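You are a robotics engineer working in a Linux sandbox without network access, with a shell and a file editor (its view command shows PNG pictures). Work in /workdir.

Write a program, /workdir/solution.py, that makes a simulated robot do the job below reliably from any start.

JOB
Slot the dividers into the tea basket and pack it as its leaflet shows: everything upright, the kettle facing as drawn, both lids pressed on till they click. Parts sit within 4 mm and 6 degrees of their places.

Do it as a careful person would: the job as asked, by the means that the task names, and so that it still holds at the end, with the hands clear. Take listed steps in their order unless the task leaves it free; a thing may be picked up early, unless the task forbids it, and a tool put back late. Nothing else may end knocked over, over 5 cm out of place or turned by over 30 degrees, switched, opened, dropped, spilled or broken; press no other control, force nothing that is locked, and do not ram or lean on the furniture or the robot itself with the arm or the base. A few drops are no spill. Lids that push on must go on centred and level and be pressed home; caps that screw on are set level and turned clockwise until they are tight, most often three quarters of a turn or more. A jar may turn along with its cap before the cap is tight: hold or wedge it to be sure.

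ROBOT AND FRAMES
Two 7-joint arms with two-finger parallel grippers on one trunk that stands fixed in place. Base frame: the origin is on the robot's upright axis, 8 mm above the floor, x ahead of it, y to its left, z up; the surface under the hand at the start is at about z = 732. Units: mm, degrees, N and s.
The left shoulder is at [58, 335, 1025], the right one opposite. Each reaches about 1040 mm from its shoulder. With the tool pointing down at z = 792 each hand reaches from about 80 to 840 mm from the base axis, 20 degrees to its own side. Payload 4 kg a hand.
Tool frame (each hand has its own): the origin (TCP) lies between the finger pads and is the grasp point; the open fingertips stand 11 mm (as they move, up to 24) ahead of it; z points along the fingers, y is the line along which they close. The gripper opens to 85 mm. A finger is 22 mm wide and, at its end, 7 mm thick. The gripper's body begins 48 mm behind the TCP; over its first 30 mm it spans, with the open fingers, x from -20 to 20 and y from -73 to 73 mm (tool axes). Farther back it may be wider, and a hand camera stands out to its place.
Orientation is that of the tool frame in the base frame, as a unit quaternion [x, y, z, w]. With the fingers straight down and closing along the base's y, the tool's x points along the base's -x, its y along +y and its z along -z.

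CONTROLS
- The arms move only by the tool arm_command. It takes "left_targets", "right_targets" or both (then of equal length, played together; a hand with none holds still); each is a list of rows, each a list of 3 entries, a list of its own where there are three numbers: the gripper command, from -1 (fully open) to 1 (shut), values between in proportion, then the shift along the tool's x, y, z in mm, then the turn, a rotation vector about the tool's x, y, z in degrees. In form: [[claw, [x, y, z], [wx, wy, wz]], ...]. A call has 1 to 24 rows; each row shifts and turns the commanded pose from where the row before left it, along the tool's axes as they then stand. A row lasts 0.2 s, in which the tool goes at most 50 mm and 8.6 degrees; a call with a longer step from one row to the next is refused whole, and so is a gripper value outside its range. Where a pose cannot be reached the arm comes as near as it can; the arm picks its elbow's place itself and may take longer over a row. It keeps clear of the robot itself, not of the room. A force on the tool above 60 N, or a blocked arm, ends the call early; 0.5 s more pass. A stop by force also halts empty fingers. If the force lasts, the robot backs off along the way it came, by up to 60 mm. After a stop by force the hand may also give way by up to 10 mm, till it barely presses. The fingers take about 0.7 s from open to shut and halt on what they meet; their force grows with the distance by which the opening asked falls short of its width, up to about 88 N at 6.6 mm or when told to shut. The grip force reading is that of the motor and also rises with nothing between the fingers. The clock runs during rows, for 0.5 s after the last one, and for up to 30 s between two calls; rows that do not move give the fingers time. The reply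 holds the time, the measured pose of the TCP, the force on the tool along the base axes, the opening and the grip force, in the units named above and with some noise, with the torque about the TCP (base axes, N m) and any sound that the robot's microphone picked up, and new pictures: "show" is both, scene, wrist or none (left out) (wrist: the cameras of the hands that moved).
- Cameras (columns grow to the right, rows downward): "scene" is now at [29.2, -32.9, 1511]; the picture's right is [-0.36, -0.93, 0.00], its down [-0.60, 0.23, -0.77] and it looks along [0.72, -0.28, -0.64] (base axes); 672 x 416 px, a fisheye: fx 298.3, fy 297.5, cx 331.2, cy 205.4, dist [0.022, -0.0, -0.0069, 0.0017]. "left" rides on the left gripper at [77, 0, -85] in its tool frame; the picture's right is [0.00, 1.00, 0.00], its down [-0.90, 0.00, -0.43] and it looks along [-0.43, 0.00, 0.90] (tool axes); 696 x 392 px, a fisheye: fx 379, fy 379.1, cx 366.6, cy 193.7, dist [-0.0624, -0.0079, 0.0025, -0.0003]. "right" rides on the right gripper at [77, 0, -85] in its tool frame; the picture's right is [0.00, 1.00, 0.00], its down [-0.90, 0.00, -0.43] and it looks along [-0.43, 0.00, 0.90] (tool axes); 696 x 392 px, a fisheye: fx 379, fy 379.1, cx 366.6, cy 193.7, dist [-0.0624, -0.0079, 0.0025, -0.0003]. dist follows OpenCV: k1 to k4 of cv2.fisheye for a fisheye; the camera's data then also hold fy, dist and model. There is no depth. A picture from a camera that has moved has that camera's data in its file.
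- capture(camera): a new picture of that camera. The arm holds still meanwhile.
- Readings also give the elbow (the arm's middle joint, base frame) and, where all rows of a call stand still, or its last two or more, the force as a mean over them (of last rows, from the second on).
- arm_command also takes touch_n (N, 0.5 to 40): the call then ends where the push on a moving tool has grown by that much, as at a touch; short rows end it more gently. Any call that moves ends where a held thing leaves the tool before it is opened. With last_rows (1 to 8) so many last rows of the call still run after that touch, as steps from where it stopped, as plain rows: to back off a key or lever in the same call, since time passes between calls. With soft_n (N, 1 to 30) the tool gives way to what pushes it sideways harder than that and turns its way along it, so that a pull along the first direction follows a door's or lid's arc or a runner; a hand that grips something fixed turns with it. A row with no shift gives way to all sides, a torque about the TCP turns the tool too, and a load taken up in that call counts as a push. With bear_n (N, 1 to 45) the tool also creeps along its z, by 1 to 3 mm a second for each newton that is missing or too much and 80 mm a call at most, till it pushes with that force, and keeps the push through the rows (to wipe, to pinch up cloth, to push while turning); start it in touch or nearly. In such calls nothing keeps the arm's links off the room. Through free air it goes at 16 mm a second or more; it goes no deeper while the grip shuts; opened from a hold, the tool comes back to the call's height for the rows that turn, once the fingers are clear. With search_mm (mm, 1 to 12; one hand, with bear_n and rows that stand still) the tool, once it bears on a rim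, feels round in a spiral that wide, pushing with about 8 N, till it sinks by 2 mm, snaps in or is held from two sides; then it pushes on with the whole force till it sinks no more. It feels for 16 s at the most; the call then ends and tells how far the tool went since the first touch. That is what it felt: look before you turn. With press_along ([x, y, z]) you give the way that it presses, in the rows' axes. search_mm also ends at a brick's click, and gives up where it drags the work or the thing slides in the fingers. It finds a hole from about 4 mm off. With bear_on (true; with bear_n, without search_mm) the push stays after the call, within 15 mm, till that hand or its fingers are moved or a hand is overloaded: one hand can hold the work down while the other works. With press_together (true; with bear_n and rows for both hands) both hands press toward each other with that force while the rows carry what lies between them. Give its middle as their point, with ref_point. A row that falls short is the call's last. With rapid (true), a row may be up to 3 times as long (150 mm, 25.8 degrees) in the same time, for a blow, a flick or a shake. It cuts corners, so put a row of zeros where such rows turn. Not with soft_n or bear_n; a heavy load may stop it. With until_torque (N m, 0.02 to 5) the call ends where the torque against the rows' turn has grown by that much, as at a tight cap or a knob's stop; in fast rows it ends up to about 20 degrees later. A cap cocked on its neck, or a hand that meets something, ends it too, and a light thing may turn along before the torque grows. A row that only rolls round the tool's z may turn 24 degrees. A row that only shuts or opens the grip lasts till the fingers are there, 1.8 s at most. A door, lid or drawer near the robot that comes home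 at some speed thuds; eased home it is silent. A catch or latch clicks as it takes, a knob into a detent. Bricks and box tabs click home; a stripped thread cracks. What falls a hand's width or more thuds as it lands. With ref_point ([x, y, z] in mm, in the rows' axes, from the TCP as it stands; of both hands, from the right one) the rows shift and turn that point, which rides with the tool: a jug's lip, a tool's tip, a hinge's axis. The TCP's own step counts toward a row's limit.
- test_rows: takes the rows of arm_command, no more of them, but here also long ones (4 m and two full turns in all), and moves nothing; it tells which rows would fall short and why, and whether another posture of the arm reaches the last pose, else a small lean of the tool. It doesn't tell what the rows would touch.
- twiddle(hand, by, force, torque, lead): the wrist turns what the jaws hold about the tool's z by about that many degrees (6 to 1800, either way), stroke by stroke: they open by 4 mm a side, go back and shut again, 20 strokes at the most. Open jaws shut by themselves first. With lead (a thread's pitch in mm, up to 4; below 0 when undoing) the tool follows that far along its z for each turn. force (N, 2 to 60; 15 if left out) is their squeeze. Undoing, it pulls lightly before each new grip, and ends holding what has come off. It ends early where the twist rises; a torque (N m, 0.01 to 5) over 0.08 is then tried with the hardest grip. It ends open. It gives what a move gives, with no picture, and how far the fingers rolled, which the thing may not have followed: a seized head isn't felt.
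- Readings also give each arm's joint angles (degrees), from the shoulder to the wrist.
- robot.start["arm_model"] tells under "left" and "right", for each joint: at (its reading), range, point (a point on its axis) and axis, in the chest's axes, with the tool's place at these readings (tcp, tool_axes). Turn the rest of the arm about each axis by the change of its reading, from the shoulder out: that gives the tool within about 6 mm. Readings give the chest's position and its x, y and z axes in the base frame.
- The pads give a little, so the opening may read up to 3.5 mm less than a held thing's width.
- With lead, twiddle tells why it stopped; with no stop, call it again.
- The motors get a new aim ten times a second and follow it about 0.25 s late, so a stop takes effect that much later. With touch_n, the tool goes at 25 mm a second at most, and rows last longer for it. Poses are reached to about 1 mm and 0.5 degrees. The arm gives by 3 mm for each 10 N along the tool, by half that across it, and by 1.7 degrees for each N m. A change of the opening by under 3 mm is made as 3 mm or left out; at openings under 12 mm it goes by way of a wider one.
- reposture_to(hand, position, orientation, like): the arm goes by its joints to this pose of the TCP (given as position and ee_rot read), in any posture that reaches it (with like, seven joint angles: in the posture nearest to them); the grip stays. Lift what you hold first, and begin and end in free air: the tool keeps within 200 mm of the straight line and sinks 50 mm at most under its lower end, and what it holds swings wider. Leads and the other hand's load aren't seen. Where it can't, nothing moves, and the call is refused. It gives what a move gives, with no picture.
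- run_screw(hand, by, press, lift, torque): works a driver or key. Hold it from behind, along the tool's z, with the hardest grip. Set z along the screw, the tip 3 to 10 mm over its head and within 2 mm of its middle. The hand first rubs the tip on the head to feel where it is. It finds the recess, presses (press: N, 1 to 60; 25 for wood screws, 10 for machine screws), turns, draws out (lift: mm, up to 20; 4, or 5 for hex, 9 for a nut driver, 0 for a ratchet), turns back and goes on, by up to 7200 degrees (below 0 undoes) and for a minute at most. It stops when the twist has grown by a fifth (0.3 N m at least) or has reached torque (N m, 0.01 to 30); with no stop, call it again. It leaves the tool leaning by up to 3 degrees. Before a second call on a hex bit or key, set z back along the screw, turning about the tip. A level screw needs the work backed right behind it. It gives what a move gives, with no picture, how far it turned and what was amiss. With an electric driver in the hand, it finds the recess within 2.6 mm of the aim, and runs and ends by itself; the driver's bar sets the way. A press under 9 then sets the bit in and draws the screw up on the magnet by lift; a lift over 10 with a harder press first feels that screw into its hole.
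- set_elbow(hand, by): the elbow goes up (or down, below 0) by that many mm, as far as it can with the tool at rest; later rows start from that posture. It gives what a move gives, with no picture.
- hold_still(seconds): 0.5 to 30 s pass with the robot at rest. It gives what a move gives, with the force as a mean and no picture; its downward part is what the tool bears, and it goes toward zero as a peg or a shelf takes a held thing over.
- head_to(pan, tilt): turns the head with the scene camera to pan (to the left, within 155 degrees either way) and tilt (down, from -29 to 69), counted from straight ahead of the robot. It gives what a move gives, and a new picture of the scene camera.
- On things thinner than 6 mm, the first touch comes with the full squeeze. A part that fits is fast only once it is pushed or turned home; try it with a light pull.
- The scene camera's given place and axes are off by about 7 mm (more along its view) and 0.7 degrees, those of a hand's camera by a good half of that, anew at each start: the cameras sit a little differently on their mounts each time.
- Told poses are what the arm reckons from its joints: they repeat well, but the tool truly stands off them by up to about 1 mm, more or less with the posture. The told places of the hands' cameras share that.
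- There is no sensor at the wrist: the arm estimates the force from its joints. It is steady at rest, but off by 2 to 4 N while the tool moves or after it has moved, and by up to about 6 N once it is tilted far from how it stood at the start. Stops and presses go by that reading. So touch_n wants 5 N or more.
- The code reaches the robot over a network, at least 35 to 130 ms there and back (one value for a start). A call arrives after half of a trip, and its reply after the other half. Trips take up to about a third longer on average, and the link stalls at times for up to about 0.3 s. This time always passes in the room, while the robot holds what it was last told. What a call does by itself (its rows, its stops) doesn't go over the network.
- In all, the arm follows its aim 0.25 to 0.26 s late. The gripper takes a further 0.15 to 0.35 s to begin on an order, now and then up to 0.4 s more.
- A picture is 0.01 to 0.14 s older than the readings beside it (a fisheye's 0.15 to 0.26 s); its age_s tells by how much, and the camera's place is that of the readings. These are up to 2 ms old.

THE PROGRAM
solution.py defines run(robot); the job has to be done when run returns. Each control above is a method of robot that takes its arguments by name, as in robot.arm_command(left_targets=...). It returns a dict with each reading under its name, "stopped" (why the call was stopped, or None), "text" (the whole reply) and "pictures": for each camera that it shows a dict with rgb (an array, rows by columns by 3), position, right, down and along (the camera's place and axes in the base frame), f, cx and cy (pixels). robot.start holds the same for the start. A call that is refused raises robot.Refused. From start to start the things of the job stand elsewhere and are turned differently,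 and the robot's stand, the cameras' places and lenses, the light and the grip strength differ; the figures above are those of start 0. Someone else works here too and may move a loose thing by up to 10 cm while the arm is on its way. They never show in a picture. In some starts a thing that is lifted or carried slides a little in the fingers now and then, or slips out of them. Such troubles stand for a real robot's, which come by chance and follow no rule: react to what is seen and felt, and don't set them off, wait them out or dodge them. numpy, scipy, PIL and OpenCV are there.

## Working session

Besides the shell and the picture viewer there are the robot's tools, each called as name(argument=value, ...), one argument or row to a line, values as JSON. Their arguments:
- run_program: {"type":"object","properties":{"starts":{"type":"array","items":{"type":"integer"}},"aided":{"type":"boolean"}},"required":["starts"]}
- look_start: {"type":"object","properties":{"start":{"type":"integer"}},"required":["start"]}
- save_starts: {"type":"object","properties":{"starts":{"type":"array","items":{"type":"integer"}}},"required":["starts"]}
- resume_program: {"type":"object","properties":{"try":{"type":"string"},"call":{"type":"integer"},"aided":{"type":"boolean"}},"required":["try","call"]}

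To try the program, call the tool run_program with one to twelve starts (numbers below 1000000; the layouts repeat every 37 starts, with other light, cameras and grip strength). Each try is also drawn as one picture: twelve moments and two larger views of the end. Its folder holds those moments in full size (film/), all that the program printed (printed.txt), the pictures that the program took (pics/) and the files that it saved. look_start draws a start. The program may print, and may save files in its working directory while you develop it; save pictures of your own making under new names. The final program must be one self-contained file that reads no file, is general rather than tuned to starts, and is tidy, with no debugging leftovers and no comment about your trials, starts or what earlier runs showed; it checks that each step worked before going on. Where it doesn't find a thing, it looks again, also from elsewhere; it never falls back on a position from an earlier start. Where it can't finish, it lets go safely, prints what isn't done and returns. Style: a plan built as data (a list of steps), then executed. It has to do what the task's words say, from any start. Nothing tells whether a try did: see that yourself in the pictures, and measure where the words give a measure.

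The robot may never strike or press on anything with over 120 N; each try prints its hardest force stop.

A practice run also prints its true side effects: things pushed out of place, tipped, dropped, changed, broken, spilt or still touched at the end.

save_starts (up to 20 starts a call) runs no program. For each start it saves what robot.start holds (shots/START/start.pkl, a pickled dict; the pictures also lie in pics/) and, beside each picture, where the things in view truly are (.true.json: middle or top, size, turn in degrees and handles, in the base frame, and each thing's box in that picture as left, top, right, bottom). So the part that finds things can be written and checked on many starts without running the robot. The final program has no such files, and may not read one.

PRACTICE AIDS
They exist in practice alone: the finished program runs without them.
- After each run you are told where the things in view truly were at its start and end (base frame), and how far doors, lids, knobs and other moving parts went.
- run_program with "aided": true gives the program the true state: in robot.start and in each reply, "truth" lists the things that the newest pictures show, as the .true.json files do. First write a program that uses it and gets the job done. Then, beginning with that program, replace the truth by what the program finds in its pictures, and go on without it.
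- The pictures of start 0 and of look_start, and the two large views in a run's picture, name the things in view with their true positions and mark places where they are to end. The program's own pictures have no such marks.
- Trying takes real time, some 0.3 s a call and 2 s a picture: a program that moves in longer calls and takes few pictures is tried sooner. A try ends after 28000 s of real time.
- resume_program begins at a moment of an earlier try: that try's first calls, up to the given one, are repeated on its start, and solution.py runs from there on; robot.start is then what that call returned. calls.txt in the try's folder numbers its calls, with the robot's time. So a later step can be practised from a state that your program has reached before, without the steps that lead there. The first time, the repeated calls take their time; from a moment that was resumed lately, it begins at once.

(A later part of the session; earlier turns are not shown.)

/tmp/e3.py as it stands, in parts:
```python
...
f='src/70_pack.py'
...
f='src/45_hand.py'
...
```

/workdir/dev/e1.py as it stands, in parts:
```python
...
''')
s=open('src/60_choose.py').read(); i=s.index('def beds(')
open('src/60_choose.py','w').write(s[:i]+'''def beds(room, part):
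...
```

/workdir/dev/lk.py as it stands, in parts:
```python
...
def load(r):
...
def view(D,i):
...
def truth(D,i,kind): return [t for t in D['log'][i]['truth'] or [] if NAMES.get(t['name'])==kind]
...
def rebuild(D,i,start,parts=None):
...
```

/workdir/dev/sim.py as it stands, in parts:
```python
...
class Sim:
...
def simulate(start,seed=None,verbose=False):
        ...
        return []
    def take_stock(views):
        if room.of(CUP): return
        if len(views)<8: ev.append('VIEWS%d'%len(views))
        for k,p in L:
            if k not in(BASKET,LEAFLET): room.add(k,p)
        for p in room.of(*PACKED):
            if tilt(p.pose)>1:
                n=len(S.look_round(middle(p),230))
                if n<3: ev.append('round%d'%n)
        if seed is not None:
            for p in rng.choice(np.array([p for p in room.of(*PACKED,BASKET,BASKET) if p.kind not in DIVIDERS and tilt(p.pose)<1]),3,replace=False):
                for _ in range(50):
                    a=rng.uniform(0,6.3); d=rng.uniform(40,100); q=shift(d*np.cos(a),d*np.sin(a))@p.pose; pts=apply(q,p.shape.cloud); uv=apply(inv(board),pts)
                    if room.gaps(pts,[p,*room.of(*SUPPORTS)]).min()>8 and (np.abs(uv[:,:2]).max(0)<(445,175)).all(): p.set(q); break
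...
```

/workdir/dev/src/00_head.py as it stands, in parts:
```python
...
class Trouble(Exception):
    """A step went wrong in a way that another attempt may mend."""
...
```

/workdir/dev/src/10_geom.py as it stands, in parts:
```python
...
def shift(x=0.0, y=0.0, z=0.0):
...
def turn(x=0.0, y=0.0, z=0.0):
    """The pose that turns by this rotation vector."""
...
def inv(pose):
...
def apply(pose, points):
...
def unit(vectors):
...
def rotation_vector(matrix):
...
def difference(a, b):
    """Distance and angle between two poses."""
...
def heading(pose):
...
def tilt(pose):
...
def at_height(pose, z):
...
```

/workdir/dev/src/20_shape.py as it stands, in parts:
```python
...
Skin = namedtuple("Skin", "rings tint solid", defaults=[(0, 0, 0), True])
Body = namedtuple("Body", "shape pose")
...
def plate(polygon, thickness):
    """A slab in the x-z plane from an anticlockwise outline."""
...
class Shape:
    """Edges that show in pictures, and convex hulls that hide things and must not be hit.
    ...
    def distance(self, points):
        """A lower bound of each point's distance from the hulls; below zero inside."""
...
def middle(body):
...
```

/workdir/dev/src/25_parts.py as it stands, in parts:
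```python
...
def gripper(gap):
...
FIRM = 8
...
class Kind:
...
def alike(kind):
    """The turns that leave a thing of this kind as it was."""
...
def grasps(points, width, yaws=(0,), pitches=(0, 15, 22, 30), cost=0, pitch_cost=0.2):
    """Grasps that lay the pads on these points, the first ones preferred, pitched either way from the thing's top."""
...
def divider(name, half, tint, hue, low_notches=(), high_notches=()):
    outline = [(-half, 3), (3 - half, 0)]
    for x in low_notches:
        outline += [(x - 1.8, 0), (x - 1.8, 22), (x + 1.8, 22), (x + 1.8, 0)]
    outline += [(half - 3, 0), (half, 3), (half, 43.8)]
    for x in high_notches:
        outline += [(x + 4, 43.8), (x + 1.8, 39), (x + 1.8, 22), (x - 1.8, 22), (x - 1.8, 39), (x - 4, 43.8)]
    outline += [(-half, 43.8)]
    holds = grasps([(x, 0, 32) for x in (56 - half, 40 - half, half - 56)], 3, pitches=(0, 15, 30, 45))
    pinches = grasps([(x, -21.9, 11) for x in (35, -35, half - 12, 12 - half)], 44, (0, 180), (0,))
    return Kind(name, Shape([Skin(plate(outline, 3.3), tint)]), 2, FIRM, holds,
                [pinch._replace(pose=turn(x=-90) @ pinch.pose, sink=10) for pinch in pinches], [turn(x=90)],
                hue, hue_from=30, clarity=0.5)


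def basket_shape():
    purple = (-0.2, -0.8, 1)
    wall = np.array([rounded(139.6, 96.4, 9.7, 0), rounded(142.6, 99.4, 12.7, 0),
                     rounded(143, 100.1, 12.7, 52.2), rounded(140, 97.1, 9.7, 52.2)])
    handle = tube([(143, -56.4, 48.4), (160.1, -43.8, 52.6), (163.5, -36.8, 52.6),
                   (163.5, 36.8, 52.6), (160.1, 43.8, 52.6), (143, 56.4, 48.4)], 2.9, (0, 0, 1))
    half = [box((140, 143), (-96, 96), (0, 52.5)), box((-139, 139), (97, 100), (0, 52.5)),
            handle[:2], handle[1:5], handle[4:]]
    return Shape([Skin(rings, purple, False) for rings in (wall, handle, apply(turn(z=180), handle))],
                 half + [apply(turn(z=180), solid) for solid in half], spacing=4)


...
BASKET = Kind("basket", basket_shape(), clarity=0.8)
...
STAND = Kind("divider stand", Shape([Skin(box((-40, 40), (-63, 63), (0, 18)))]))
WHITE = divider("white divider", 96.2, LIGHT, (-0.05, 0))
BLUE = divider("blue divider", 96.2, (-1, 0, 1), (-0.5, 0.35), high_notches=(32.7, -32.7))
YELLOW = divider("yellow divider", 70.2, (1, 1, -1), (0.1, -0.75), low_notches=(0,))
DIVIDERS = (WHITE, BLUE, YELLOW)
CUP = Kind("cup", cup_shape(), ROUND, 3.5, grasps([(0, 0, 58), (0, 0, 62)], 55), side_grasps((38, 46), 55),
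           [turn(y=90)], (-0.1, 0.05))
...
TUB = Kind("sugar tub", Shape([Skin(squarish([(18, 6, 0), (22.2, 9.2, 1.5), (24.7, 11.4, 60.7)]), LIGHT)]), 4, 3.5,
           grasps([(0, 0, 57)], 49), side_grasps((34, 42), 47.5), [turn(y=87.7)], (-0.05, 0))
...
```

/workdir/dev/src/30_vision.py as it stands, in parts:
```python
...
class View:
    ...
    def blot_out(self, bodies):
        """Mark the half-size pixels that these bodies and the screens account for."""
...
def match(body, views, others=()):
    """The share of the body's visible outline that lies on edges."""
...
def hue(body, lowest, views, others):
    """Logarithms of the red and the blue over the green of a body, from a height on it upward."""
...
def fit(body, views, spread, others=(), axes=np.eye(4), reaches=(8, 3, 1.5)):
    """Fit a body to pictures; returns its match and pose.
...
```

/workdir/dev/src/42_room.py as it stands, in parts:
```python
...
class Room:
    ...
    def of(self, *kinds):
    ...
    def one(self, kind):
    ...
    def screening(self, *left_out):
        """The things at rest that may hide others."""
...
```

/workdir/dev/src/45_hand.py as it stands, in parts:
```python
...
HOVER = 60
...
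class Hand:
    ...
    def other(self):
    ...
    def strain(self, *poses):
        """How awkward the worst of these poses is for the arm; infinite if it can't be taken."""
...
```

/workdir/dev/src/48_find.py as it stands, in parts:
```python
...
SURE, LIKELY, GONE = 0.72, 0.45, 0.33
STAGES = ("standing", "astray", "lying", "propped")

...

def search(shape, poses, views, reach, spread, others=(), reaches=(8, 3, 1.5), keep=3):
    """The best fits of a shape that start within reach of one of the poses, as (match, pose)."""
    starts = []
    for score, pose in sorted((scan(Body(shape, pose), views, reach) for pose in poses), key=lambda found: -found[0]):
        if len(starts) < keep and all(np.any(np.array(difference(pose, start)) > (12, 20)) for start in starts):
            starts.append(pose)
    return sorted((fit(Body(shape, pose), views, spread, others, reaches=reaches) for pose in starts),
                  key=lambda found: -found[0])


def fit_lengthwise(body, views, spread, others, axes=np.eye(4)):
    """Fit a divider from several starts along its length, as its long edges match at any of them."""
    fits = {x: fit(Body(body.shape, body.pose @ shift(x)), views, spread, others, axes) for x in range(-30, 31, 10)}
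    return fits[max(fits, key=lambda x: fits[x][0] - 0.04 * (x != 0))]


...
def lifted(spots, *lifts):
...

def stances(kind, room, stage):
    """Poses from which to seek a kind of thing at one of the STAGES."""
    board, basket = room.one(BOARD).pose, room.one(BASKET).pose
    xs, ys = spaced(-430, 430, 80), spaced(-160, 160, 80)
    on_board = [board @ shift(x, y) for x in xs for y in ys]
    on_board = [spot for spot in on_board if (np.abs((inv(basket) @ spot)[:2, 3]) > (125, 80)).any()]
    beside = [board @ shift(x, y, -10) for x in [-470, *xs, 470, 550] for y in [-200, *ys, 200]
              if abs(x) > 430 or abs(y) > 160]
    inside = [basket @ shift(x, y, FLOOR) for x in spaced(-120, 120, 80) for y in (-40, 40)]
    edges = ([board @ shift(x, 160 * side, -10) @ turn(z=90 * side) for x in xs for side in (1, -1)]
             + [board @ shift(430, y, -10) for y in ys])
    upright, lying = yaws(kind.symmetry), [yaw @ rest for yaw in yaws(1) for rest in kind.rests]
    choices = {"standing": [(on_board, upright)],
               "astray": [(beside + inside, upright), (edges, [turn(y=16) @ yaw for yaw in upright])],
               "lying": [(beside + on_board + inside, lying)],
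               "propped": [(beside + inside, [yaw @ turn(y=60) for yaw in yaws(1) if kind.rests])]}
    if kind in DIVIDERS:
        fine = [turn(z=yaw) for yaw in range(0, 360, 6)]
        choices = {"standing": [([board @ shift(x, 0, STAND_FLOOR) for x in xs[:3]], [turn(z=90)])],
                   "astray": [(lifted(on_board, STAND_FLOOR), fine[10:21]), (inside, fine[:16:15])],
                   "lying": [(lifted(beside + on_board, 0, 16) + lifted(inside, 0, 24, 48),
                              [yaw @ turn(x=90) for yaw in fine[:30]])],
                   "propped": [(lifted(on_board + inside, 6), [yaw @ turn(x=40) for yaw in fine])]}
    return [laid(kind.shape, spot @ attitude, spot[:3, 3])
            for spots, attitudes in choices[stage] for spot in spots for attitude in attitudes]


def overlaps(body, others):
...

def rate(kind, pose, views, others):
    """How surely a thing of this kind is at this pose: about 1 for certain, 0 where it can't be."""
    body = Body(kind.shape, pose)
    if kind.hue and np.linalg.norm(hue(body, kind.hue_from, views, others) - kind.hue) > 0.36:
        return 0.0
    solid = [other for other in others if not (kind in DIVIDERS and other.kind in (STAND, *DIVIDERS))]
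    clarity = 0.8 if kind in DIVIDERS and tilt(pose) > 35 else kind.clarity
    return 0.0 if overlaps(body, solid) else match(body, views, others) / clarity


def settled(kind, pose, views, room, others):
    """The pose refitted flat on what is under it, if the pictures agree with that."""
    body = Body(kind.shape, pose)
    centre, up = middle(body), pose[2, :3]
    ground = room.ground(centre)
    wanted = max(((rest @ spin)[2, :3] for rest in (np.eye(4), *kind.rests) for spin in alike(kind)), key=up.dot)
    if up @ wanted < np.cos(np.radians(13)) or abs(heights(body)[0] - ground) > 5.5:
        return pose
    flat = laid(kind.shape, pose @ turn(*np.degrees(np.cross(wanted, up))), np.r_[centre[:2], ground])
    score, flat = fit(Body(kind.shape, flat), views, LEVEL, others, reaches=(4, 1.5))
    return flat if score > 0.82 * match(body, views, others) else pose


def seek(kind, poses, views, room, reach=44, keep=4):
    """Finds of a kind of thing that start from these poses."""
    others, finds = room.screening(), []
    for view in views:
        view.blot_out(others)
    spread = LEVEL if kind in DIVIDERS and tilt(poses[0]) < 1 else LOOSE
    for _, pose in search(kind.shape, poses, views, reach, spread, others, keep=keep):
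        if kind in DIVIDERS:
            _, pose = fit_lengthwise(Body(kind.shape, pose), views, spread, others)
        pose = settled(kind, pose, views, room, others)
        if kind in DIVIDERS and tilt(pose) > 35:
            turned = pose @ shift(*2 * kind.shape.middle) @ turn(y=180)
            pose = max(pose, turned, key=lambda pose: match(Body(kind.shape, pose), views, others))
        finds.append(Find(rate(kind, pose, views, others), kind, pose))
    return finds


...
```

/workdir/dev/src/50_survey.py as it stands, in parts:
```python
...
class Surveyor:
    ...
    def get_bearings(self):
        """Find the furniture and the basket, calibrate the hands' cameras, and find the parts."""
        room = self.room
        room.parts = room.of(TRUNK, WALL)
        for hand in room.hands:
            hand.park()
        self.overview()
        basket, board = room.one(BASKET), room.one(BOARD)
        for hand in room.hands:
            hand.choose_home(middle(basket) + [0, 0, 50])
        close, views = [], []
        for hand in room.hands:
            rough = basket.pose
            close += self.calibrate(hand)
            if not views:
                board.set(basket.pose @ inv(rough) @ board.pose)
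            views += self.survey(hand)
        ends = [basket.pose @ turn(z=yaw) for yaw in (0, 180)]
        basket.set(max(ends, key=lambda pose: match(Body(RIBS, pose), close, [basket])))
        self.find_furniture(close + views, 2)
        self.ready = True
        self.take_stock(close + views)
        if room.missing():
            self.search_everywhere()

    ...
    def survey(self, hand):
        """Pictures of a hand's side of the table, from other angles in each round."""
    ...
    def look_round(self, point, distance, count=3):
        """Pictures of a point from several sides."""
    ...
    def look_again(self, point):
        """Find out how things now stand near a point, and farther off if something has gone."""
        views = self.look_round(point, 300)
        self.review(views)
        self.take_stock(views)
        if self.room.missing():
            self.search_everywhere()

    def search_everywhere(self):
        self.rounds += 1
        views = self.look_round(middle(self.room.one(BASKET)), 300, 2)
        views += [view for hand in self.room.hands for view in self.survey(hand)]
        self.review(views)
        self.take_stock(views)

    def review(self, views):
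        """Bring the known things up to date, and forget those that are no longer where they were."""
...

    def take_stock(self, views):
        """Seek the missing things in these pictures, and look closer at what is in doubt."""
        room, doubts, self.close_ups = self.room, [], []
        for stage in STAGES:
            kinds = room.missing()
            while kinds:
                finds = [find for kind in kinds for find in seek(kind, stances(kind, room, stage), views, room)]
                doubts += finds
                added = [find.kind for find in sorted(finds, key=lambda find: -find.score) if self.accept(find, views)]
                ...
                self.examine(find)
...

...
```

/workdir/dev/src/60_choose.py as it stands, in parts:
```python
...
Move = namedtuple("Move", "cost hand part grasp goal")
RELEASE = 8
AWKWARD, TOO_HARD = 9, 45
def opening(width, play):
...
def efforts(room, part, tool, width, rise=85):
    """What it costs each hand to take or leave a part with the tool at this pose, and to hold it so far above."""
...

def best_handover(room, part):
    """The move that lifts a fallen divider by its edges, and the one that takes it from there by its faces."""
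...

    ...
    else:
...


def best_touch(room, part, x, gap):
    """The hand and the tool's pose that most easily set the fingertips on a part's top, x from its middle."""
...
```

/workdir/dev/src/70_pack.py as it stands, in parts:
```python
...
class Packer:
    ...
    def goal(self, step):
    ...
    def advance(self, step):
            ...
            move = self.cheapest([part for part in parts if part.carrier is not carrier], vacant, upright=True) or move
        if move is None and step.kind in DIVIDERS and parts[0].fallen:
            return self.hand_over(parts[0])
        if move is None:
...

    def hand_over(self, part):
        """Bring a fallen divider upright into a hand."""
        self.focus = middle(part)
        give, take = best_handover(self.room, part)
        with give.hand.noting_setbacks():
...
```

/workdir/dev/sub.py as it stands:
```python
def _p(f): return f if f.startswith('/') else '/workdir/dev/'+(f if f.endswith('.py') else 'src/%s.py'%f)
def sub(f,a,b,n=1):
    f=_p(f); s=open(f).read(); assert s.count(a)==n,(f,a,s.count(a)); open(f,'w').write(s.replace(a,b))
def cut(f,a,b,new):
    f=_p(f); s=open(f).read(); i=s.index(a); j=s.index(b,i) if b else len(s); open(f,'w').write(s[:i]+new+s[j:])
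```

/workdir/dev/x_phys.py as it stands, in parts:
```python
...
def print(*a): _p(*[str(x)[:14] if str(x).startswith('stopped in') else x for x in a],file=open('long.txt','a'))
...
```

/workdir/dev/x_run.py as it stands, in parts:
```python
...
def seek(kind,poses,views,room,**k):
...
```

View /workdir/v/a.png

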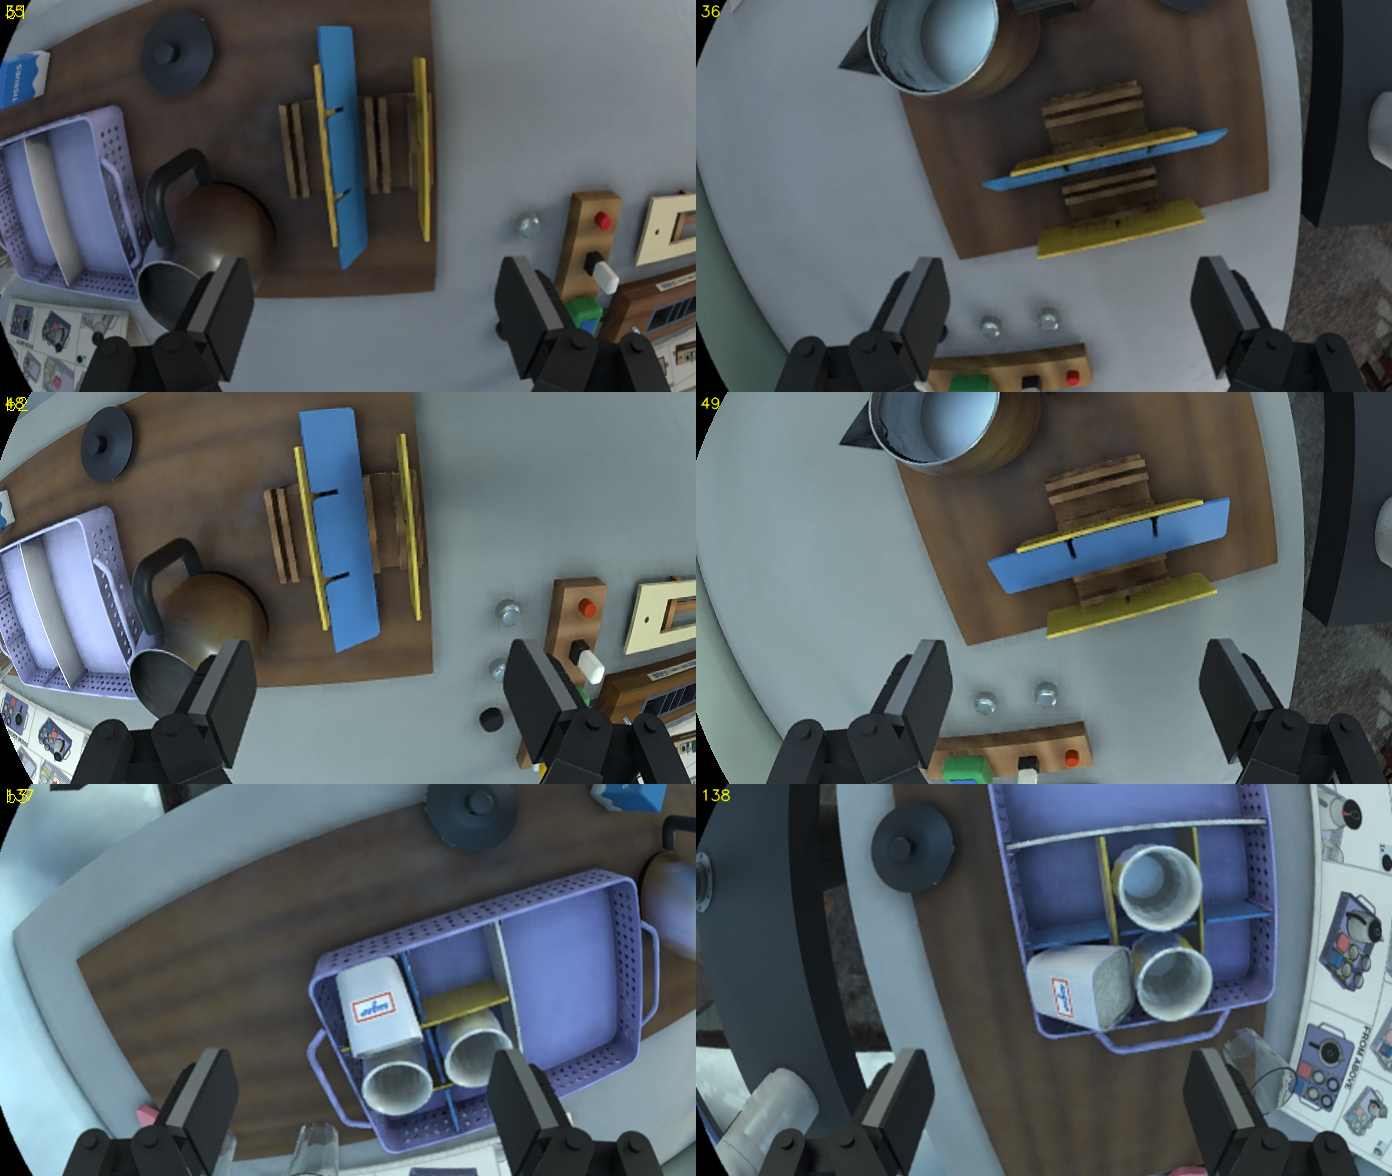

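```bash
cd /workdir/dev; export OMP_NUM_THREADS=1; cat > ev6.py <<'E'
"""ev6.py [case idx..]: first-look finding of dropped things"""
from lk import *
C=[('026_start1',35,BLUE),('026_start4',48,BLUE),('026_start2',46,YELLOW),('026_start4',16,WHITE),('026_start7',22,BLUE),('026_start7',40,YELLOW),('026_start7',52,YELLOW),('026_start2',137,TUB),('026_start1',16,WHITE),('026_start2',117,CUP),('023_start54',None,WHITE)]
for n in map(int,sys.argv[1:]) if sys.argv[1:] else range(len(C)):
    r,i,kind=C[n]; D=load(r)
    if i is None: i=next(j for j,e in enumerate(D['log']) if e['call']>108 and not any(x[0]==kind.name for x in e['parts']))
    room,h=rebuild(D,i,int(r.split('start')[1])); V=[view(D,j) for j in range(i,i+3)]; T=[t for t in truth(D,i+2,kind.name) if all(np.linalg.norm(middle(p)-t['centre'])>6 for p in room.of(kind))]
    print(n,r,i,kind.name,[(t['centre'],t['yaw'],t['tilt']) for t in T])
    for st in STAGES:
        t0=time.time(); S=stances(kind,room,st); F=seek(kind,S,V,room)
        print('    ',st,len(S),'%.0fs'%(time.time()-t0),*['%.2f(d%.0f y%.0f t%.0f)'%(f.score,np.linalg.norm(middle(Body(kind.shape,f.pose))-T[0]['centre']),heading(f.pose),tilt(f.pose)) for f in sorted(F,key=lambda f:-f.score)[:3]],flush=True)
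E
python ev6.py 0 1 2 3 4 > o1.txt 2>&1 & python ev6.py 5 6 7 8 9 10 > o2.txt 2>&1; wait; cat o1.txt o2.txt
```

```text
0 026_start1 35 blue divider [([426.0, 376.0, 777.0], 13.0, 27)]
     standing 3 1s 0.00(d10 y13 t0) 0.00(d83 y19 t0) 0.00(d173 y12 t0)
     astray 430 2s 0.21(d2 y6 t0) 0.00(d98 y14 t0) 0.00(d113 y16 t0)
     lying 5220 6s 0.00(d288 y-76 t93) 0.00(d292 y-76 t93) 0.00(d310 y-76 t93)
     propped 2640 4s 0.00(d259 y-76 t132) 0.00(d313 y-76 t132) 0.00(d263 y-76 t132)
1 026_start4 48 blue divider [([447.0, 360.0, 784.0], 16.0, 58)]
     standing 3 1s 0.00(d19 y16 t0) 0.00(d68 y23 t0) 0.00(d178 y20 t0)
     astray 430 2s 0.00(d29 y16 t0) 0.00(d20 y16 t0) 0.00(d388 y-13 t0)
     lying 5220 7s 0.00(d188 y-70 t101) 0.00(d187 y-67 t98) 0.00(d187 y-70 t101)
     propped 2640 4s 0.77(d1 y16 t56) 0.00(d185 y103 t35) 0.00(d172 y-88 t48)
2 026_start2 46 yellow divider [([429.0, 340.0, 773.0], 3.0, 90)]
     standing 3 1s 0.28(d23 y3 t0) 0.00(d88 y9 t0) 0.00(d140 y7 t0)
     astray 430 2s 0.00(d133 y9 t0) 0.00(d108 y9 t0) 0.00(d140 y9 t0)
     lying 5220 7s 0.00(d193 y99 t93) 0.00(d194 y99 t95) 0.00(d195 y100 t89)
     propped 2640 4s 0.93(d1 y-177 t88) 0.00(d161 y-81 t32) 0.00(d202 y99 t126)
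3 026_start4 16 white divider [([451.0, 319.0, 775.0], 17.0, 90)]
     standing 3 1s 0.43(d21 y17 t0) 0.00(d45 y16 t0) 0.00(d109 y18 t0)
     astray 430 2s 0.43(d21 y17 t0) 0.33(d194 y17 t0) 0.29(d330 y-73 t0)
     lying 5220 7s 0.57(d177 y107 t85) 0.57(d178 y-73 t95) 0.56(d186 y107 t88)
     propped 2640 4s 0.47(d170 y106 t137) 0.46(d171 y106 t139) 0.35(d168 y107 t41)
4 026_start7 22 blue divider [([579.0, 344.0, 766.0], -3.0, 90)]
     standing 3 1s 0.30(d31 y-2 t0) 0.00(d77 y0 t0) 0.00(d126 y-1 t0)
     astray 430 2s 0.35(d20 y-2 t0) 0.28(d66 y-2 t0) 0.00(d70 y0 t0)
     lying 5220 7s 0.93(d0 y-3 t89) 0.93(d0 y-3 t89) 0.62(d65 y-3 t89)
     propped 2640 4s 0.00(d391 y-93 t133) 0.00(d435 y90 t47) 0.00(d239 y86 t41)
5 026_start7 40 yellow divider [([570.0, 341.0, 767.0], -1.0, 90), ([544.0, 372.0, 778.0], 0.0, 7)]
     standing 3 1s 0.27(d27 y-1 t0) 0.00(d117 y0 t0) 0.00(d120 y-1 t0)
     astray 430 2s 0.98(d40 y0 t0) 0.98(d40 y0 t0) 0.48(d36 y-3 t0)
     lying 5220 6s 0.88(d1 y-1 t90) 0.88(d1 y-1 t90) 0.00(d245 y98 t78)
     propped 2640 4s 0.00(d398 y87 t48) 0.00(d428 y-90 t132) 0.00(d202 y-90 t137)
6 026_start7 52 yellow divider [([587.0, 347.0, 764.0], 2.0, 90)]
     standing 3 1s 0.47(d48 y2 t0) 0.00(d143 y-3 t0) 0.00(d97 y3 t0)
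     astray 430 2s 0.49(d24 y2 t0) 0.47(d33 y2 t0) 0.42(d36 y2 t0)
     lying 5220 7s 0.91(d1 y2 t89) 0.91(d1 y2 t89) 0.00(d267 y-92 t98)
     propped 2640 4s 0.00(d429 y-93 t138) 0.00(d425 y-87 t138) 0.00(d374 y93 t42)
7 026_start2 137 sugar tub [([465.0, -122.0, 809.0], -80.0, 51)]
     standing 228 1s 0.43(d22 y-80 t0) 0.40(d22 y6 t0) 0.39(d30 y-79 t6)
     astray 432 1s 0.27(d356 y-69 t13) 0.25(d351 y3 t0) 0.23(d355 y-14 t16)
     lying 2016 4s 0.39(d166 y-82 t88) 0.37(d164 y101 t88) 0.35(d163 y-82 t88)
     propped 1104 2s 0.30(d352 y-80 t62) 0.30(d490 y145 t61) 0.27(d495 y38 t66)
8 026_start1 16 white divider [([433.0, 326.0, 790.0], 12.0, 0)]
     standing 3 1s 0.66(d11 y13 t0) 0.00(d78 y15 t0) 0.00(d76 y14 t0)
     astray 430 2s 0.66(d11 y13 t0) 0.49(d42 y13 t0) 0.49(d89 y12 t0)
     lying 5220 7s 0.64(d182 y104 t103) 0.61(d182 y104 t86) 0.61(d191 y103 t107)
     propped 2640 4s 0.62(d176 y104 t127) 0.46(d192 y104 t32) 0.45(d175 y104 t33)
9 026_start2 117 cup [([475.0, -307.0, 780.0], -77.0, 89)]
     standing 38 1s 0.29(d15 y-79 t12) 0.17(d203 y-81 t5) 0.00(d104 y-81 t0)
     astray 72 0s 0.24(d158 y-171 t16) 0.22(d145 y-171 t14) 0.20(d155 y-81 t12)
     lying 2016 5s 0.95(d2 y-140 t90) 0.95(d2 y-126 t90) 0.35(d167 y177 t90)
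     propped 1104 3s 0.31(d168 y-171 t54) 0.17(d162 y87 t67) 0.15(d164 y-55 t60)
10 023_start54 22 white divider [([448.0, 404.0, 785.0], 10.0, 58)]
     standing 3 1s 0.29(d18 y10 t0) 0.00(d38 y10 t0) 0.00(d116 y10 t0)
     astray 430 2s 0.29(d18 y10 t0) 0.27(d23 y11 t0) 0.00(d15 y10 t0)
     lying 5220 7s 0.99(d1 y-170 t59) 0.45(d177 y100 t113) 0.41(d178 y100 t114)
     propped 2640 5s 0.99(d1 y-170 t59) 0.38(d333 y-80 t42) 0.26(d297 y-80 t144)
```

```bash
cd /workdir/dev; export OMP_NUM_THREADS=1; grep -n "refit cup" ../runs/026_start2/long.txt | tail -12 | cut -c1-150; cat > e2.py <<'E'
from sub import *
sub('48_find','STAGES = ("standing", "astray", "lying", "propped")','STAGES = ("standing", "astray", "lying", "propped", "dropped")')
cut('48_find','def search(','def fit_lengthwise','''def search(shape, poses, views, reach, spread, others=(), reaches=(8, 3, 1.5), keep=3, plausible=lambda pose: True):
    """The best fits of a shape that start within reach of one of the poses, as (match, pose)."""
    starts = []
    for _, pose in sorted((scan(Body(shape, pose), views, reach) for pose in poses), key=lambda found: -found[0])[:400]:
        new = len(starts) < keep and all(np.any(np.array(difference(pose, start)) > (12, 20)) for start in starts)
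        if new and plausible(pose):
            starts.append(pose)
    return sorted((fit(Body(shape, pose), views, spread, others, reaches=reaches) for pose in starts),
                  key=lambda found: -found[0])


''')
sub('48_find','''def stances(kind, room, stage):
    """Poses from which to seek a kind of thing at one of the STAGES."""''','''def stances(kind, room, stage, focus):
    """Poses from which to seek a kind of thing at one of the STAGES; a dropped one is sought near the focus."""''')
sub('48_find','''    upright, lying = yaws(kind.symmetry), [yaw @ rest for yaw in yaws(1) for rest in kind.rests]
''','''    near = lifted([at_height(shift(*focus) @ shift(x, y), board[2, 3]) for x in (-80, 0, 80) for y in (-80, 0, 80)],
                  3, 18, 33, 48, 63)
    upright, lying = yaws(kind.symmetry), [yaw @ rest for yaw in yaws(1) for rest in kind.rests]
    tipped = [yaw @ turn(*share * rotation_vector(rest))
              for yaw in yaws(1) for rest in kind.rests or [turn(y=60)] for share in (0.3, 0.65)]
''')
sub('48_find','''for yaw in yaws(1) if kind.rests])]}''','''for yaw in yaws(1) if kind.rests])],
               "dropped": [(near, tipped + lying + upright)]}''')
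sub('48_find','''                   "lying": [(lifted(beside + on_board, 0, 16) + lifted(inside, 0, 24, 48),
                              [yaw @ turn(x=90) for yaw in fine[:30]])],
                   "propped": [(lifted(on_board + inside, 6), [yaw @ turn(x=40) for yaw in fine])]}''','''                   "lying": [(beside + on_board + inside, [yaw @ turn(x=90) for yaw in fine[:30]])],
                   "propped": [(lifted(on_board + inside, 6), [yaw @ turn(x=40) for yaw in fine])],
                   "dropped": [(near, [yaw @ turn(x=lean) for yaw in fine[:30] for lean in (90, 58, 28, 0, -28, -58)])]}''')
cut('48_find','def rate(','def settled(','''def has_hue(kind, pose, views, others):
    return not kind.hue or np.linalg.norm(hue(Body(kind.shape, pose), kind.hue_from, views, others) - kind.hue) < 0.36


def rate(kind, pose, views, others):
    """How surely a thing of this kind is at this pose: about 1 for certain, 0 where it can't be."""
    body = Body(kind.shape, pose)
    solid = [other for other in others if not (kind in DIVIDERS and other.kind in (STAND, *DIVIDERS))]
    if not has_hue(kind, pose, views, others) or overlaps(body, solid):
        return 0.0
    return match(body, views, others) / (0.8 if kind in DIVIDERS and tilt(pose) > 35 else kind.clarity)


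''')
sub('48_find','''def seek(kind, poses, views, room, reach=44, keep=4):
    """Finds of a kind of thing that start from these poses."""
    others, finds = room.screening(), []
    for view in views:
        view.blot_out(others)''','''def seek(kind, poses, views, room, reach=44, on_others=False):
    """Finds of a kind of thing that start from these poses, beside the known things or also on them."""
    others, finds = room.screening(), []
    for view in views:
        view.blot_out([] if on_others else others)''')
sub('48_find','''others, keep=keep):''','''others, keep=12 if on_others else 4,
                          plausible=lambda pose: not on_others or has_hue(kind, pose, views, others)):''')
sub('50_survey','self.take_stock(close + views)','self.take_stock(close + views, middle(basket))')
sub('50_survey','''        self.review(views)
        self.take_stock(views)
        if self''','''        self.review(views)
        self.take_stock(views, point)
        if self''')
sub('50_survey','''        views = self.look_round(middle(self.room.one(BASKET)), 300, 2)
        views += [view for hand in self.room.hands for view in self.survey(hand)]
        self.review(views)
        self.take_stock(views)''','''        centre = middle(self.room.one(BASKET))
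        views = self.look_round(centre, 300, 2) + [view for hand in self.room.hands for view in self.survey(hand)]
        self.review(views)
        self.take_stock(views, centre)''')
sub('50_survey','def take_stock(self, views):','def take_stock(self, views, focus):')
sub('50_survey','''                finds = [find for kind in kinds for find in seek(kind, stances(kind, room, stage), views, room)]''','''                finds = [find for kind in kinds for find in
                         seek(kind, stances(kind, room, stage, focus), views, room, on_others=stage == "dropped")]''')
sub('sim.py','def take_stock(views):','def take_stock(views,focus):')
sub('ev6.py',"for st in STAGES:","for st in STAGES[-1:]:")
sub('ev6.py',"S=stances(kind,room,st); F=seek(kind,S,V,room)","S=stances(kind,room,st,apply(V[0].pose,np.array([0,0,300.]))); F=seek(kind,S,V,room,on_others=True)")
sub('ev6.py',"[:3]]","[:6]]")
E
python e2.py; python ev6.py 0 1 2 3 4 > o1.txt 2>&1 & python ev6.py 5 6 7 8 9 10 > o2.txt 2>&1; wait; cat o1.txt o2.txt
```

```text
336:c1164    refit cup [176, 177, 178, 179] True m0.64 d0.2/0.1 (36.1 0.1 4.0 y-0.9 t0.0)
340:c1164    refit cup [176, 177, 178, 179] True m0.69 d0.3/0.2 (105.0 4.7 4.0 y-16.1 t0.0)
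355:c1257    refit cup [189, 190, 191, 192] True m0.65 d0.2/0.1 (36.2 0.3 4.0 y-0.8 t0.0)
359:c1257    refit cup [189, 190, 191, 192] True m0.63 d0.2/0.4 (105.0 4.5 4.0 y-15.6 t0.0)
372:c1317    refit cup [199, 200, 201, 202] True m0.67 d0.3/0.2 (36.0 0.0 4.0 y-1.0 t0.0)
376:c1317    refit cup [199, 200, 201, 202] True m0.65 d0.3/0.1 (104.8 4.7 4.0 y-15.8 t0.0)
389:c1379    refit cup [209, 210, 211, 212] True m0.67 d0.1/0.1 (36.0 0.1 4.0 y-0.9 t0.0)
393:c1379    refit cup [209, 210, 211, 212] True m0.70 d0.2/0.1 (105.0 4.6 4.0 y-15.7 t0.0)
408:c1472    refit cup [222, 223, 224, 225] True m0.64 d0.4/0.2 (36.3 0.4 4.0 y-1.1 t0.0)
412:c1472    refit cup [222, 223, 224, 225] True m0.62 d0.0/0.1 (105.0 4.6 4.0 y-15.6 t0.0)
425:c1515    refit cup [232, 233, 234, 235] True m0.66 d0.4/0.4 (36.1 0.0 4.0 y-1.5 t0.0)
429:c1515    refit cup [232, 233, 234, 235] True m0.66 d0.2/0.1 (104.8 4.8 4.0 y-15.7 t0.0)
0 026_start1 35 blue divider [([426.0, 376.0, 777.0], 13.0, 27)]
     dropped 8100 25s 0.62(d13 y13 t0) 0.60(d26 y13 t1) 0.59(d19 y13 t0) 0.22(d7 y14 t53) 0.16(d25 y13 t106) 0.00(d1 y13 t27)
1 026_start4 48 blue divider [([447.0, 360.0, 784.0], 16.0, 58)]
     dropped 8100 25s 0.77(d1 y16 t56) 0.77(d1 y16 t56) 0.77(d1 y16 t56) 0.77(d1 y16 t56) 0.77(d1 y16 t56) 0.77(d1 y16 t56)
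2 026_start2 46 yellow divider [([429.0, 340.0, 773.0], 3.0, 90)]
     dropped 8100 23s 0.93(d1 y3 t89) 0.93(d1 y3 t88) 0.93(d1 y-177 t88) 0.93(d1 y3 t88) 0.93(d1 y3 t88) 0.93(d0 y-177 t88)
3 026_start4 16 white divider [([451.0, 319.0, 775.0], 17.0, 90)]
     dropped 8100 23s 1.00(d1 y17 t89) 1.00(d1 y17 t89) 1.00(d1 y17 t88) 1.00(d1 y-163 t89) 1.00(d1 y-163 t89) 1.00(d1 y-163 t89)
4 026_start7 22 blue divider [([579.0, 344.0, 766.0], -3.0, 90)]
     dropped 8100 24s 0.93(d0 y-3 t89) 0.93(d0 y177 t89) 0.93(d0 y-3 t89) 0.93(d0 y-3 t89) 0.93(d0 y-3 t89) 0.93(d0 y-3 t89)
5 026_start7 40 yellow divider [([570.0, 341.0, 767.0], -1.0, 90), ([544.0, 372.0, 778.0], 0.0, 7)]
     dropped 8100 23s 1.40(d42 y0 t7) 1.40(d42 y-180 t7) 1.40(d42 y0 t7) 1.40(d42 y-180 t7) 1.40(d42 y0 t7) 1.05(d50 y0 t31)
6 026_start7 52 yellow divider [([587.0, 347.0, 764.0], 2.0, 90)]
     dropped 8100 24s 0.91(d1 y2 t89) 0.91(d1 y2 t89) 0.91(d1 y2 t89) 0.91(d1 y2 t89) 0.91(d1 y2 t89) 0.91(d1 y2 t89)
7 026_start2 137 sugar tub [([465.0, -122.0, 809.0], -80.0, 51)]
     dropped 3510 10s 1.12(d0 y11 t51) 1.12(d0 y11 t51) 1.12(d0 y11 t51) 0.63(d12 y20 t70) 0.55(d14 y11 t31) 0.51(d9 y9 t28)
8 026_start1 16 white divider [([433.0, 326.0, 790.0], 12.0, 0)]
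     dropped 8100 25s 1.63(d1 y12 t0) 1.63(d1 y12 t0) 1.63(d1 y12 t0) 1.62(d1 y12 t0) 1.62(d1 y12 t0) 1.62(d1 y12 t0)
9 026_start2 117 cup [([475.0, -307.0, 780.0], -77.0, 89)]
     dropped 3285 16s 0.95(d2 y152 t90) 0.95(d2 y-125 t90) 0.95(d2 y-25 t90) 0.63(d3 y162 t77) 0.34(d12 y-180 t27) 0.31(d11 y-140 t92)
10 023_start54 22 white divider [([448.0, 404.0, 785.0], 10.0, 58)]
     dropped 8100 26s 0.99(d1 y10 t59) 0.99(d1 y10 t59) 0.99(d1 y10 t59) 0.99(d1 y10 t59) 0.99(d1 y-170 t59) 0.99(d1 y-170 t59)
```

```bash
cd /workdir/dev; export OMP_NUM_THREADS=1; cat > e3.py <<'E'
from sub import *
sub('48_find','''    return not kind.hue or np.linalg.norm(hue(Body(kind.shape, pose), kind.hue_from, views, others) - kind.hue) < 0.36''','''    hues = (hue(Body(kind.shape, pose), lowest, views, others) for lowest in {0, kind.hue_from})
    return not kind.hue or any(np.linalg.norm(seen - kind.hue) < 0.36 for seen in hues)''')
cut('25_parts','    pinches = grasps([(x, -21.9','def basket_shape','''    by_edges = [hold._replace(pose=turn(x=-90) @ hold.pose, sink=10)
                for hold in grasps([(x, -21.9, 11) for x in (35, -35, half - 12, 12 - half)], 44, (0, 180), (0,))]
    by_an_end = grasps([(half - 9, 0, 24)], 3, (0, 180), (0, 30, 60, 120, 150, 180), 1, 0)
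    return Kind(name, Shape([Skin(plate(outline, 3.3), tint)]), 2, FIRM, holds, by_edges + by_an_end, [turn(x=90)],
                hue, hue_from=30, clarity=0.5)


''')
cut('60_choose','def best_handover(','def best_touch','''def offerings(side, give, take):
    """Poses of a part in which the hand on this side can hold it by one grasp while the other one takes it."""
    giving, taking = give.pose[:3, 2], take.pose[:3, 2]
    taker = apply(inv(give.pose) @ take.pose, gripper(opening(take.width, 20)).cloud)
    if abs(giving @ taking) > 0.75 or gripper(opening(give.width, RELEASE)).distance(taker).min() < 15:
        return []
    attitude, left, up = np.eye(4), side * unit(taking - giving), -unit(giving + taking)
    attitude[:3, :3] = np.cross(left, up), left, up
    return [shift(x, 0, 960) @ attitude @ shift(*-(give.pose + take.pose)[:3, 3] / 2) for x in (480, 560)]


def best_handover(room, part, goals):
    """The move that lifts a fallen divider, and the one that takes it from there as it has to be held for a goal."""
    def spun(holds):
        return [hold._replace(pose=spin @ hold.pose) for hold in holds for spin in alike(part.kind)]

    if part.carrier in room.hands:
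        lifts = [(0, part.carrier, part.carrier.grasp)]
    else:
        lifts = [(cost + hold.cost, hand, hold) for hold in spun(part.kind.side_grasps) for cost, hand
                 in zip(efforts(room, part, part.pose @ hold.pose, hold.width, HOVER), room.hands)]
    landings = [(cost + hold.cost, hand, hold) for hold in spun(part.kind.top_grasps) for goal in goals
                for cost, hand in zip(efforts(room, part, goal @ hold.pose, hold.width), room.hands)]
    best, limit = None, 1.5 * TOO_HARD
    for (lifting, giver, give), (landing, taker, take) in itertools.product(lifts, landings):
        for pose in offerings(giver.side, give, take) if giver is not taker and lifting + landing < limit else ():
            cost = lifting + landing + giver.strain(pose @ give.pose) + taker.strain(pose @ take.pose)
            if cost < limit:
                best, limit = (Move(cost, giver, part, give, pose), Move(cost, taker, part, take, pose)), cost
    if best is None:
        raise Trouble(f"there is no way to lift the {part.kind.name}")
    return best


''')
sub('70_pack','''        if move is None and step.kind in DIVIDERS and parts[0].fallen:
            return self.hand_over(parts[0])''','''        if move is None and step.kind in DIVIDERS:
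            return self.hand_over(parts[0], vacant or [self.goal(step)])''')
sub('70_pack','''    def hand_over(self, part):
        """Bring a fallen divider upright into a hand."""
        self.focus = middle(part)
        give, take = best_handover(self.room, part)''','''    def hand_over(self, part, goals):
        """Lift a divider as it lies, and pass it to the other hand, which takes it by its top."""
        self.focus = middle(part)
        give, take = best_handover(self.room, part, goals)''')
E
python e3.py; python ev6.py 0; awk '/^c338/{f=1} f' ../runs/026_start7/long.txt | grep -v "seek\|refit basket" | head -42 | cut -c1-170
```

```text
0 026_start1 35 blue divider [([426.0, 376.0, 777.0], 13.0, 27)]
     dropped 8100 24s 1.32(d1 y13 t27) 1.32(d1 y13 t27) 1.32(d1 y13 t27) 0.62(d13 y13 t0) 0.61(d65 y13 t27) 0.60(d19 y13 t19)
c338 DROP yellow divider 0 (577.5 367.4 829.4 y2.0 t89.7)
c340 TROUBLE hand_over dropped
c340 RECOVER
c358    refit kettle lid [52, 53, 54] True m0.45 d0.2/0.5 
c358    refit kettle [52, 53, 54] True m0.54 d0.2/0.1 
c368   add yellow divider (586.1 369.4 764.6 y2.0 t89.8)
c368   examine yellow divider 0.92 (585.9 369.5 764.0 y2.0 t89.4) True 57
c368 STEP yellow divider t744
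c368 HANDOVER
c368  pick left cost 5.3 (586.1 369.4 764.6 y2.0 t89.8) tool (648.2 349.7 777.0 y2.0 t169.7) -> (480.0 0.0 960.0 y-0.0 t135.0)
c374    refit yellow divider [58] True m0.67 d0.1/0.2 
c386    gap 44.0 grip 39
c389  pick right cost 0.8 (421.3 -0.8 928.0 y-0.0 t44.8) tool (407.1 -33.5 960.9 y180.0 t135.2) -> (407.6 -33.6 960.9 y180.0 t135.0)
c398    refit yellow divider [60] True m0.50 d11.0/2.5 (-54.9 -14.5 23.4 y-1.7 t90.0)
c406    gap 2.8 grip 44
c412 STEP yellow divider t819
c420    load 62 m0.56 gap 2.8 grip 44 SLID [ 1.5 -0.4  4. ] [ 0.  -6.   0.2]
c423    slide stop [-0.5 -0.4 20.8] [-1. -2.  1.]
c427    load 64 m0.63 gap 2.8 grip 44
c435    load 67 m0.60 gap 2.8 grip 44
c438    slide stop [ 0.3  0.5 18.3] [-1.  1.  2.]
c442    load 69 m0.41 gap 2.8 grip 44
c450    load 72 m0.59 gap 2.8 grip 44
c453    slide stop [-0.9 -0.  37.2] [-0. -1.  0.]
c457    load 74 m0.62 gap 2.8 grip 44
c465    load 77 m0.57 gap 2.8 grip 44
c468    slide stop [-0.   0.6 35.9] [ 2. -1.  0.]
c472    load 79 m0.59 gap 2.8 grip 44
c480    load 82 m0.57 gap 2.8 grip 44
c483    slide stop [-0.3 -0.4 35.3] [-1. -1.  2.]
c487    load 84 m0.60 gap 2.8 grip 44
c495    load 87 m0.61 gap 2.8 grip 44
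c498    slide stop [ 0.5  0.3 22.5] [-1. -2.  1.]
c502    load 89 m0.59 gap 2.8 grip 44
c510    load 92 m0.59 gap 2.8 grip 44
c512    slide stop [-0.  -0.3 35.2] [-0. -0.  0.]
c516    load 94 m0.53 gap 2.8 grip 44
c520 TROUBLE lower the yellow divider does not go into its place
c520 RECOVER
c536    refit kettle lid [97, 98, 99] True m0.40 d1.2/0.1 
c536    refit glass [97, 98, 99] True m0.59 d1.3/1.2 
c536    refit glass [97, 98, 99] True m0.58 d1.0/0.6 
```

```bash
cd /workdir/dev; export OMP_NUM_THREADS=1; python pv.py 026_start7 60 61 63 65 68 64 "yellow divider" | cut -c1-330
```

```text
60 c398 right (407.1 -75.4 1003.2 y179.8 t135.6)
    yellow divider [([421.0, -21.0, 939.0], 1.0, 45), ([582.0, -55.0, 776.0], -89.0, 0)] | own [([583.4, -54.1, 775.6], np.float64(-89.1), np.float64(0.0)), ([421.3, -16.3, 943.6], np.float64(-0.0), np.float64(44.8))]
61 c404 right (412.1 -44.5 961.0 y-177.4 t135.1)
    yellow divider [([421.0, -21.0, 939.0], 1.0, 45), ([582.0, -55.0, 776.0], -89.0, 0)] | own [([583.4, -54.1, 775.6], np.float64(-89.1), np.float64(0.0)), ([425.3, -26.8, 943.6], np.float64(2.4), np.float64(44.8))]
63 c420 left (386.2 364.3 1093.0 y51.2 t156.9)
    yellow divider [([518.0, -49.0, 839.0], -89.0, 2), ([582.0, -55.0, 776.0], -89.0, 0)] | own [([582.4, -55.6, 775.6], np.float64(-89.2), np.float64(0.0)), ([518.2, -54.8, 845.6], np.float64(-89.0), np.float64(0.2))]
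65 c427 left (386.2 364.3 1093.0 y51.2 t156.9)
    yellow divider [([518.0, -52.0, 798.0], -89.0, 4), ([583.0, -53.0, 776.0], -89.0, 0)] | own [([582.5, -55.7, 775.6], np.float64(-89.3), np.float64(0.0)), ([517.0, -56.6, 800.9], np.float64(-89.5), np.float64(0.3))]
68 c435 left (386.2 364.3 1093.0 y51.2 t156.9)
    yellow divider [([519.0, -51.0, 843.0], -89.0, 5), ([583.0, -51.0, 776.0], -89.0, 0)] | own [([583.2, -51.5, 775.6], np.float64(-89.3), np.float64(0.0)), ([518.3, -56.0, 845.0], np.float64(-89.6), np.float64(0.3))]
64 c425 right (517.3 -46.8 830.5 y90.7 t174.2)
    yellow divider [([518.0, -52.0, 798.0], -89.0, 4), ([583.0, -53.0, 776.0], -89.0, 0)] | own [([582.4, -55.6, 775.6], np.float64(-89.2), np.float64(0.0)), ([517.0, -56.6, 800.9], np.float64(-89.5), np.float64(0.3))]
```

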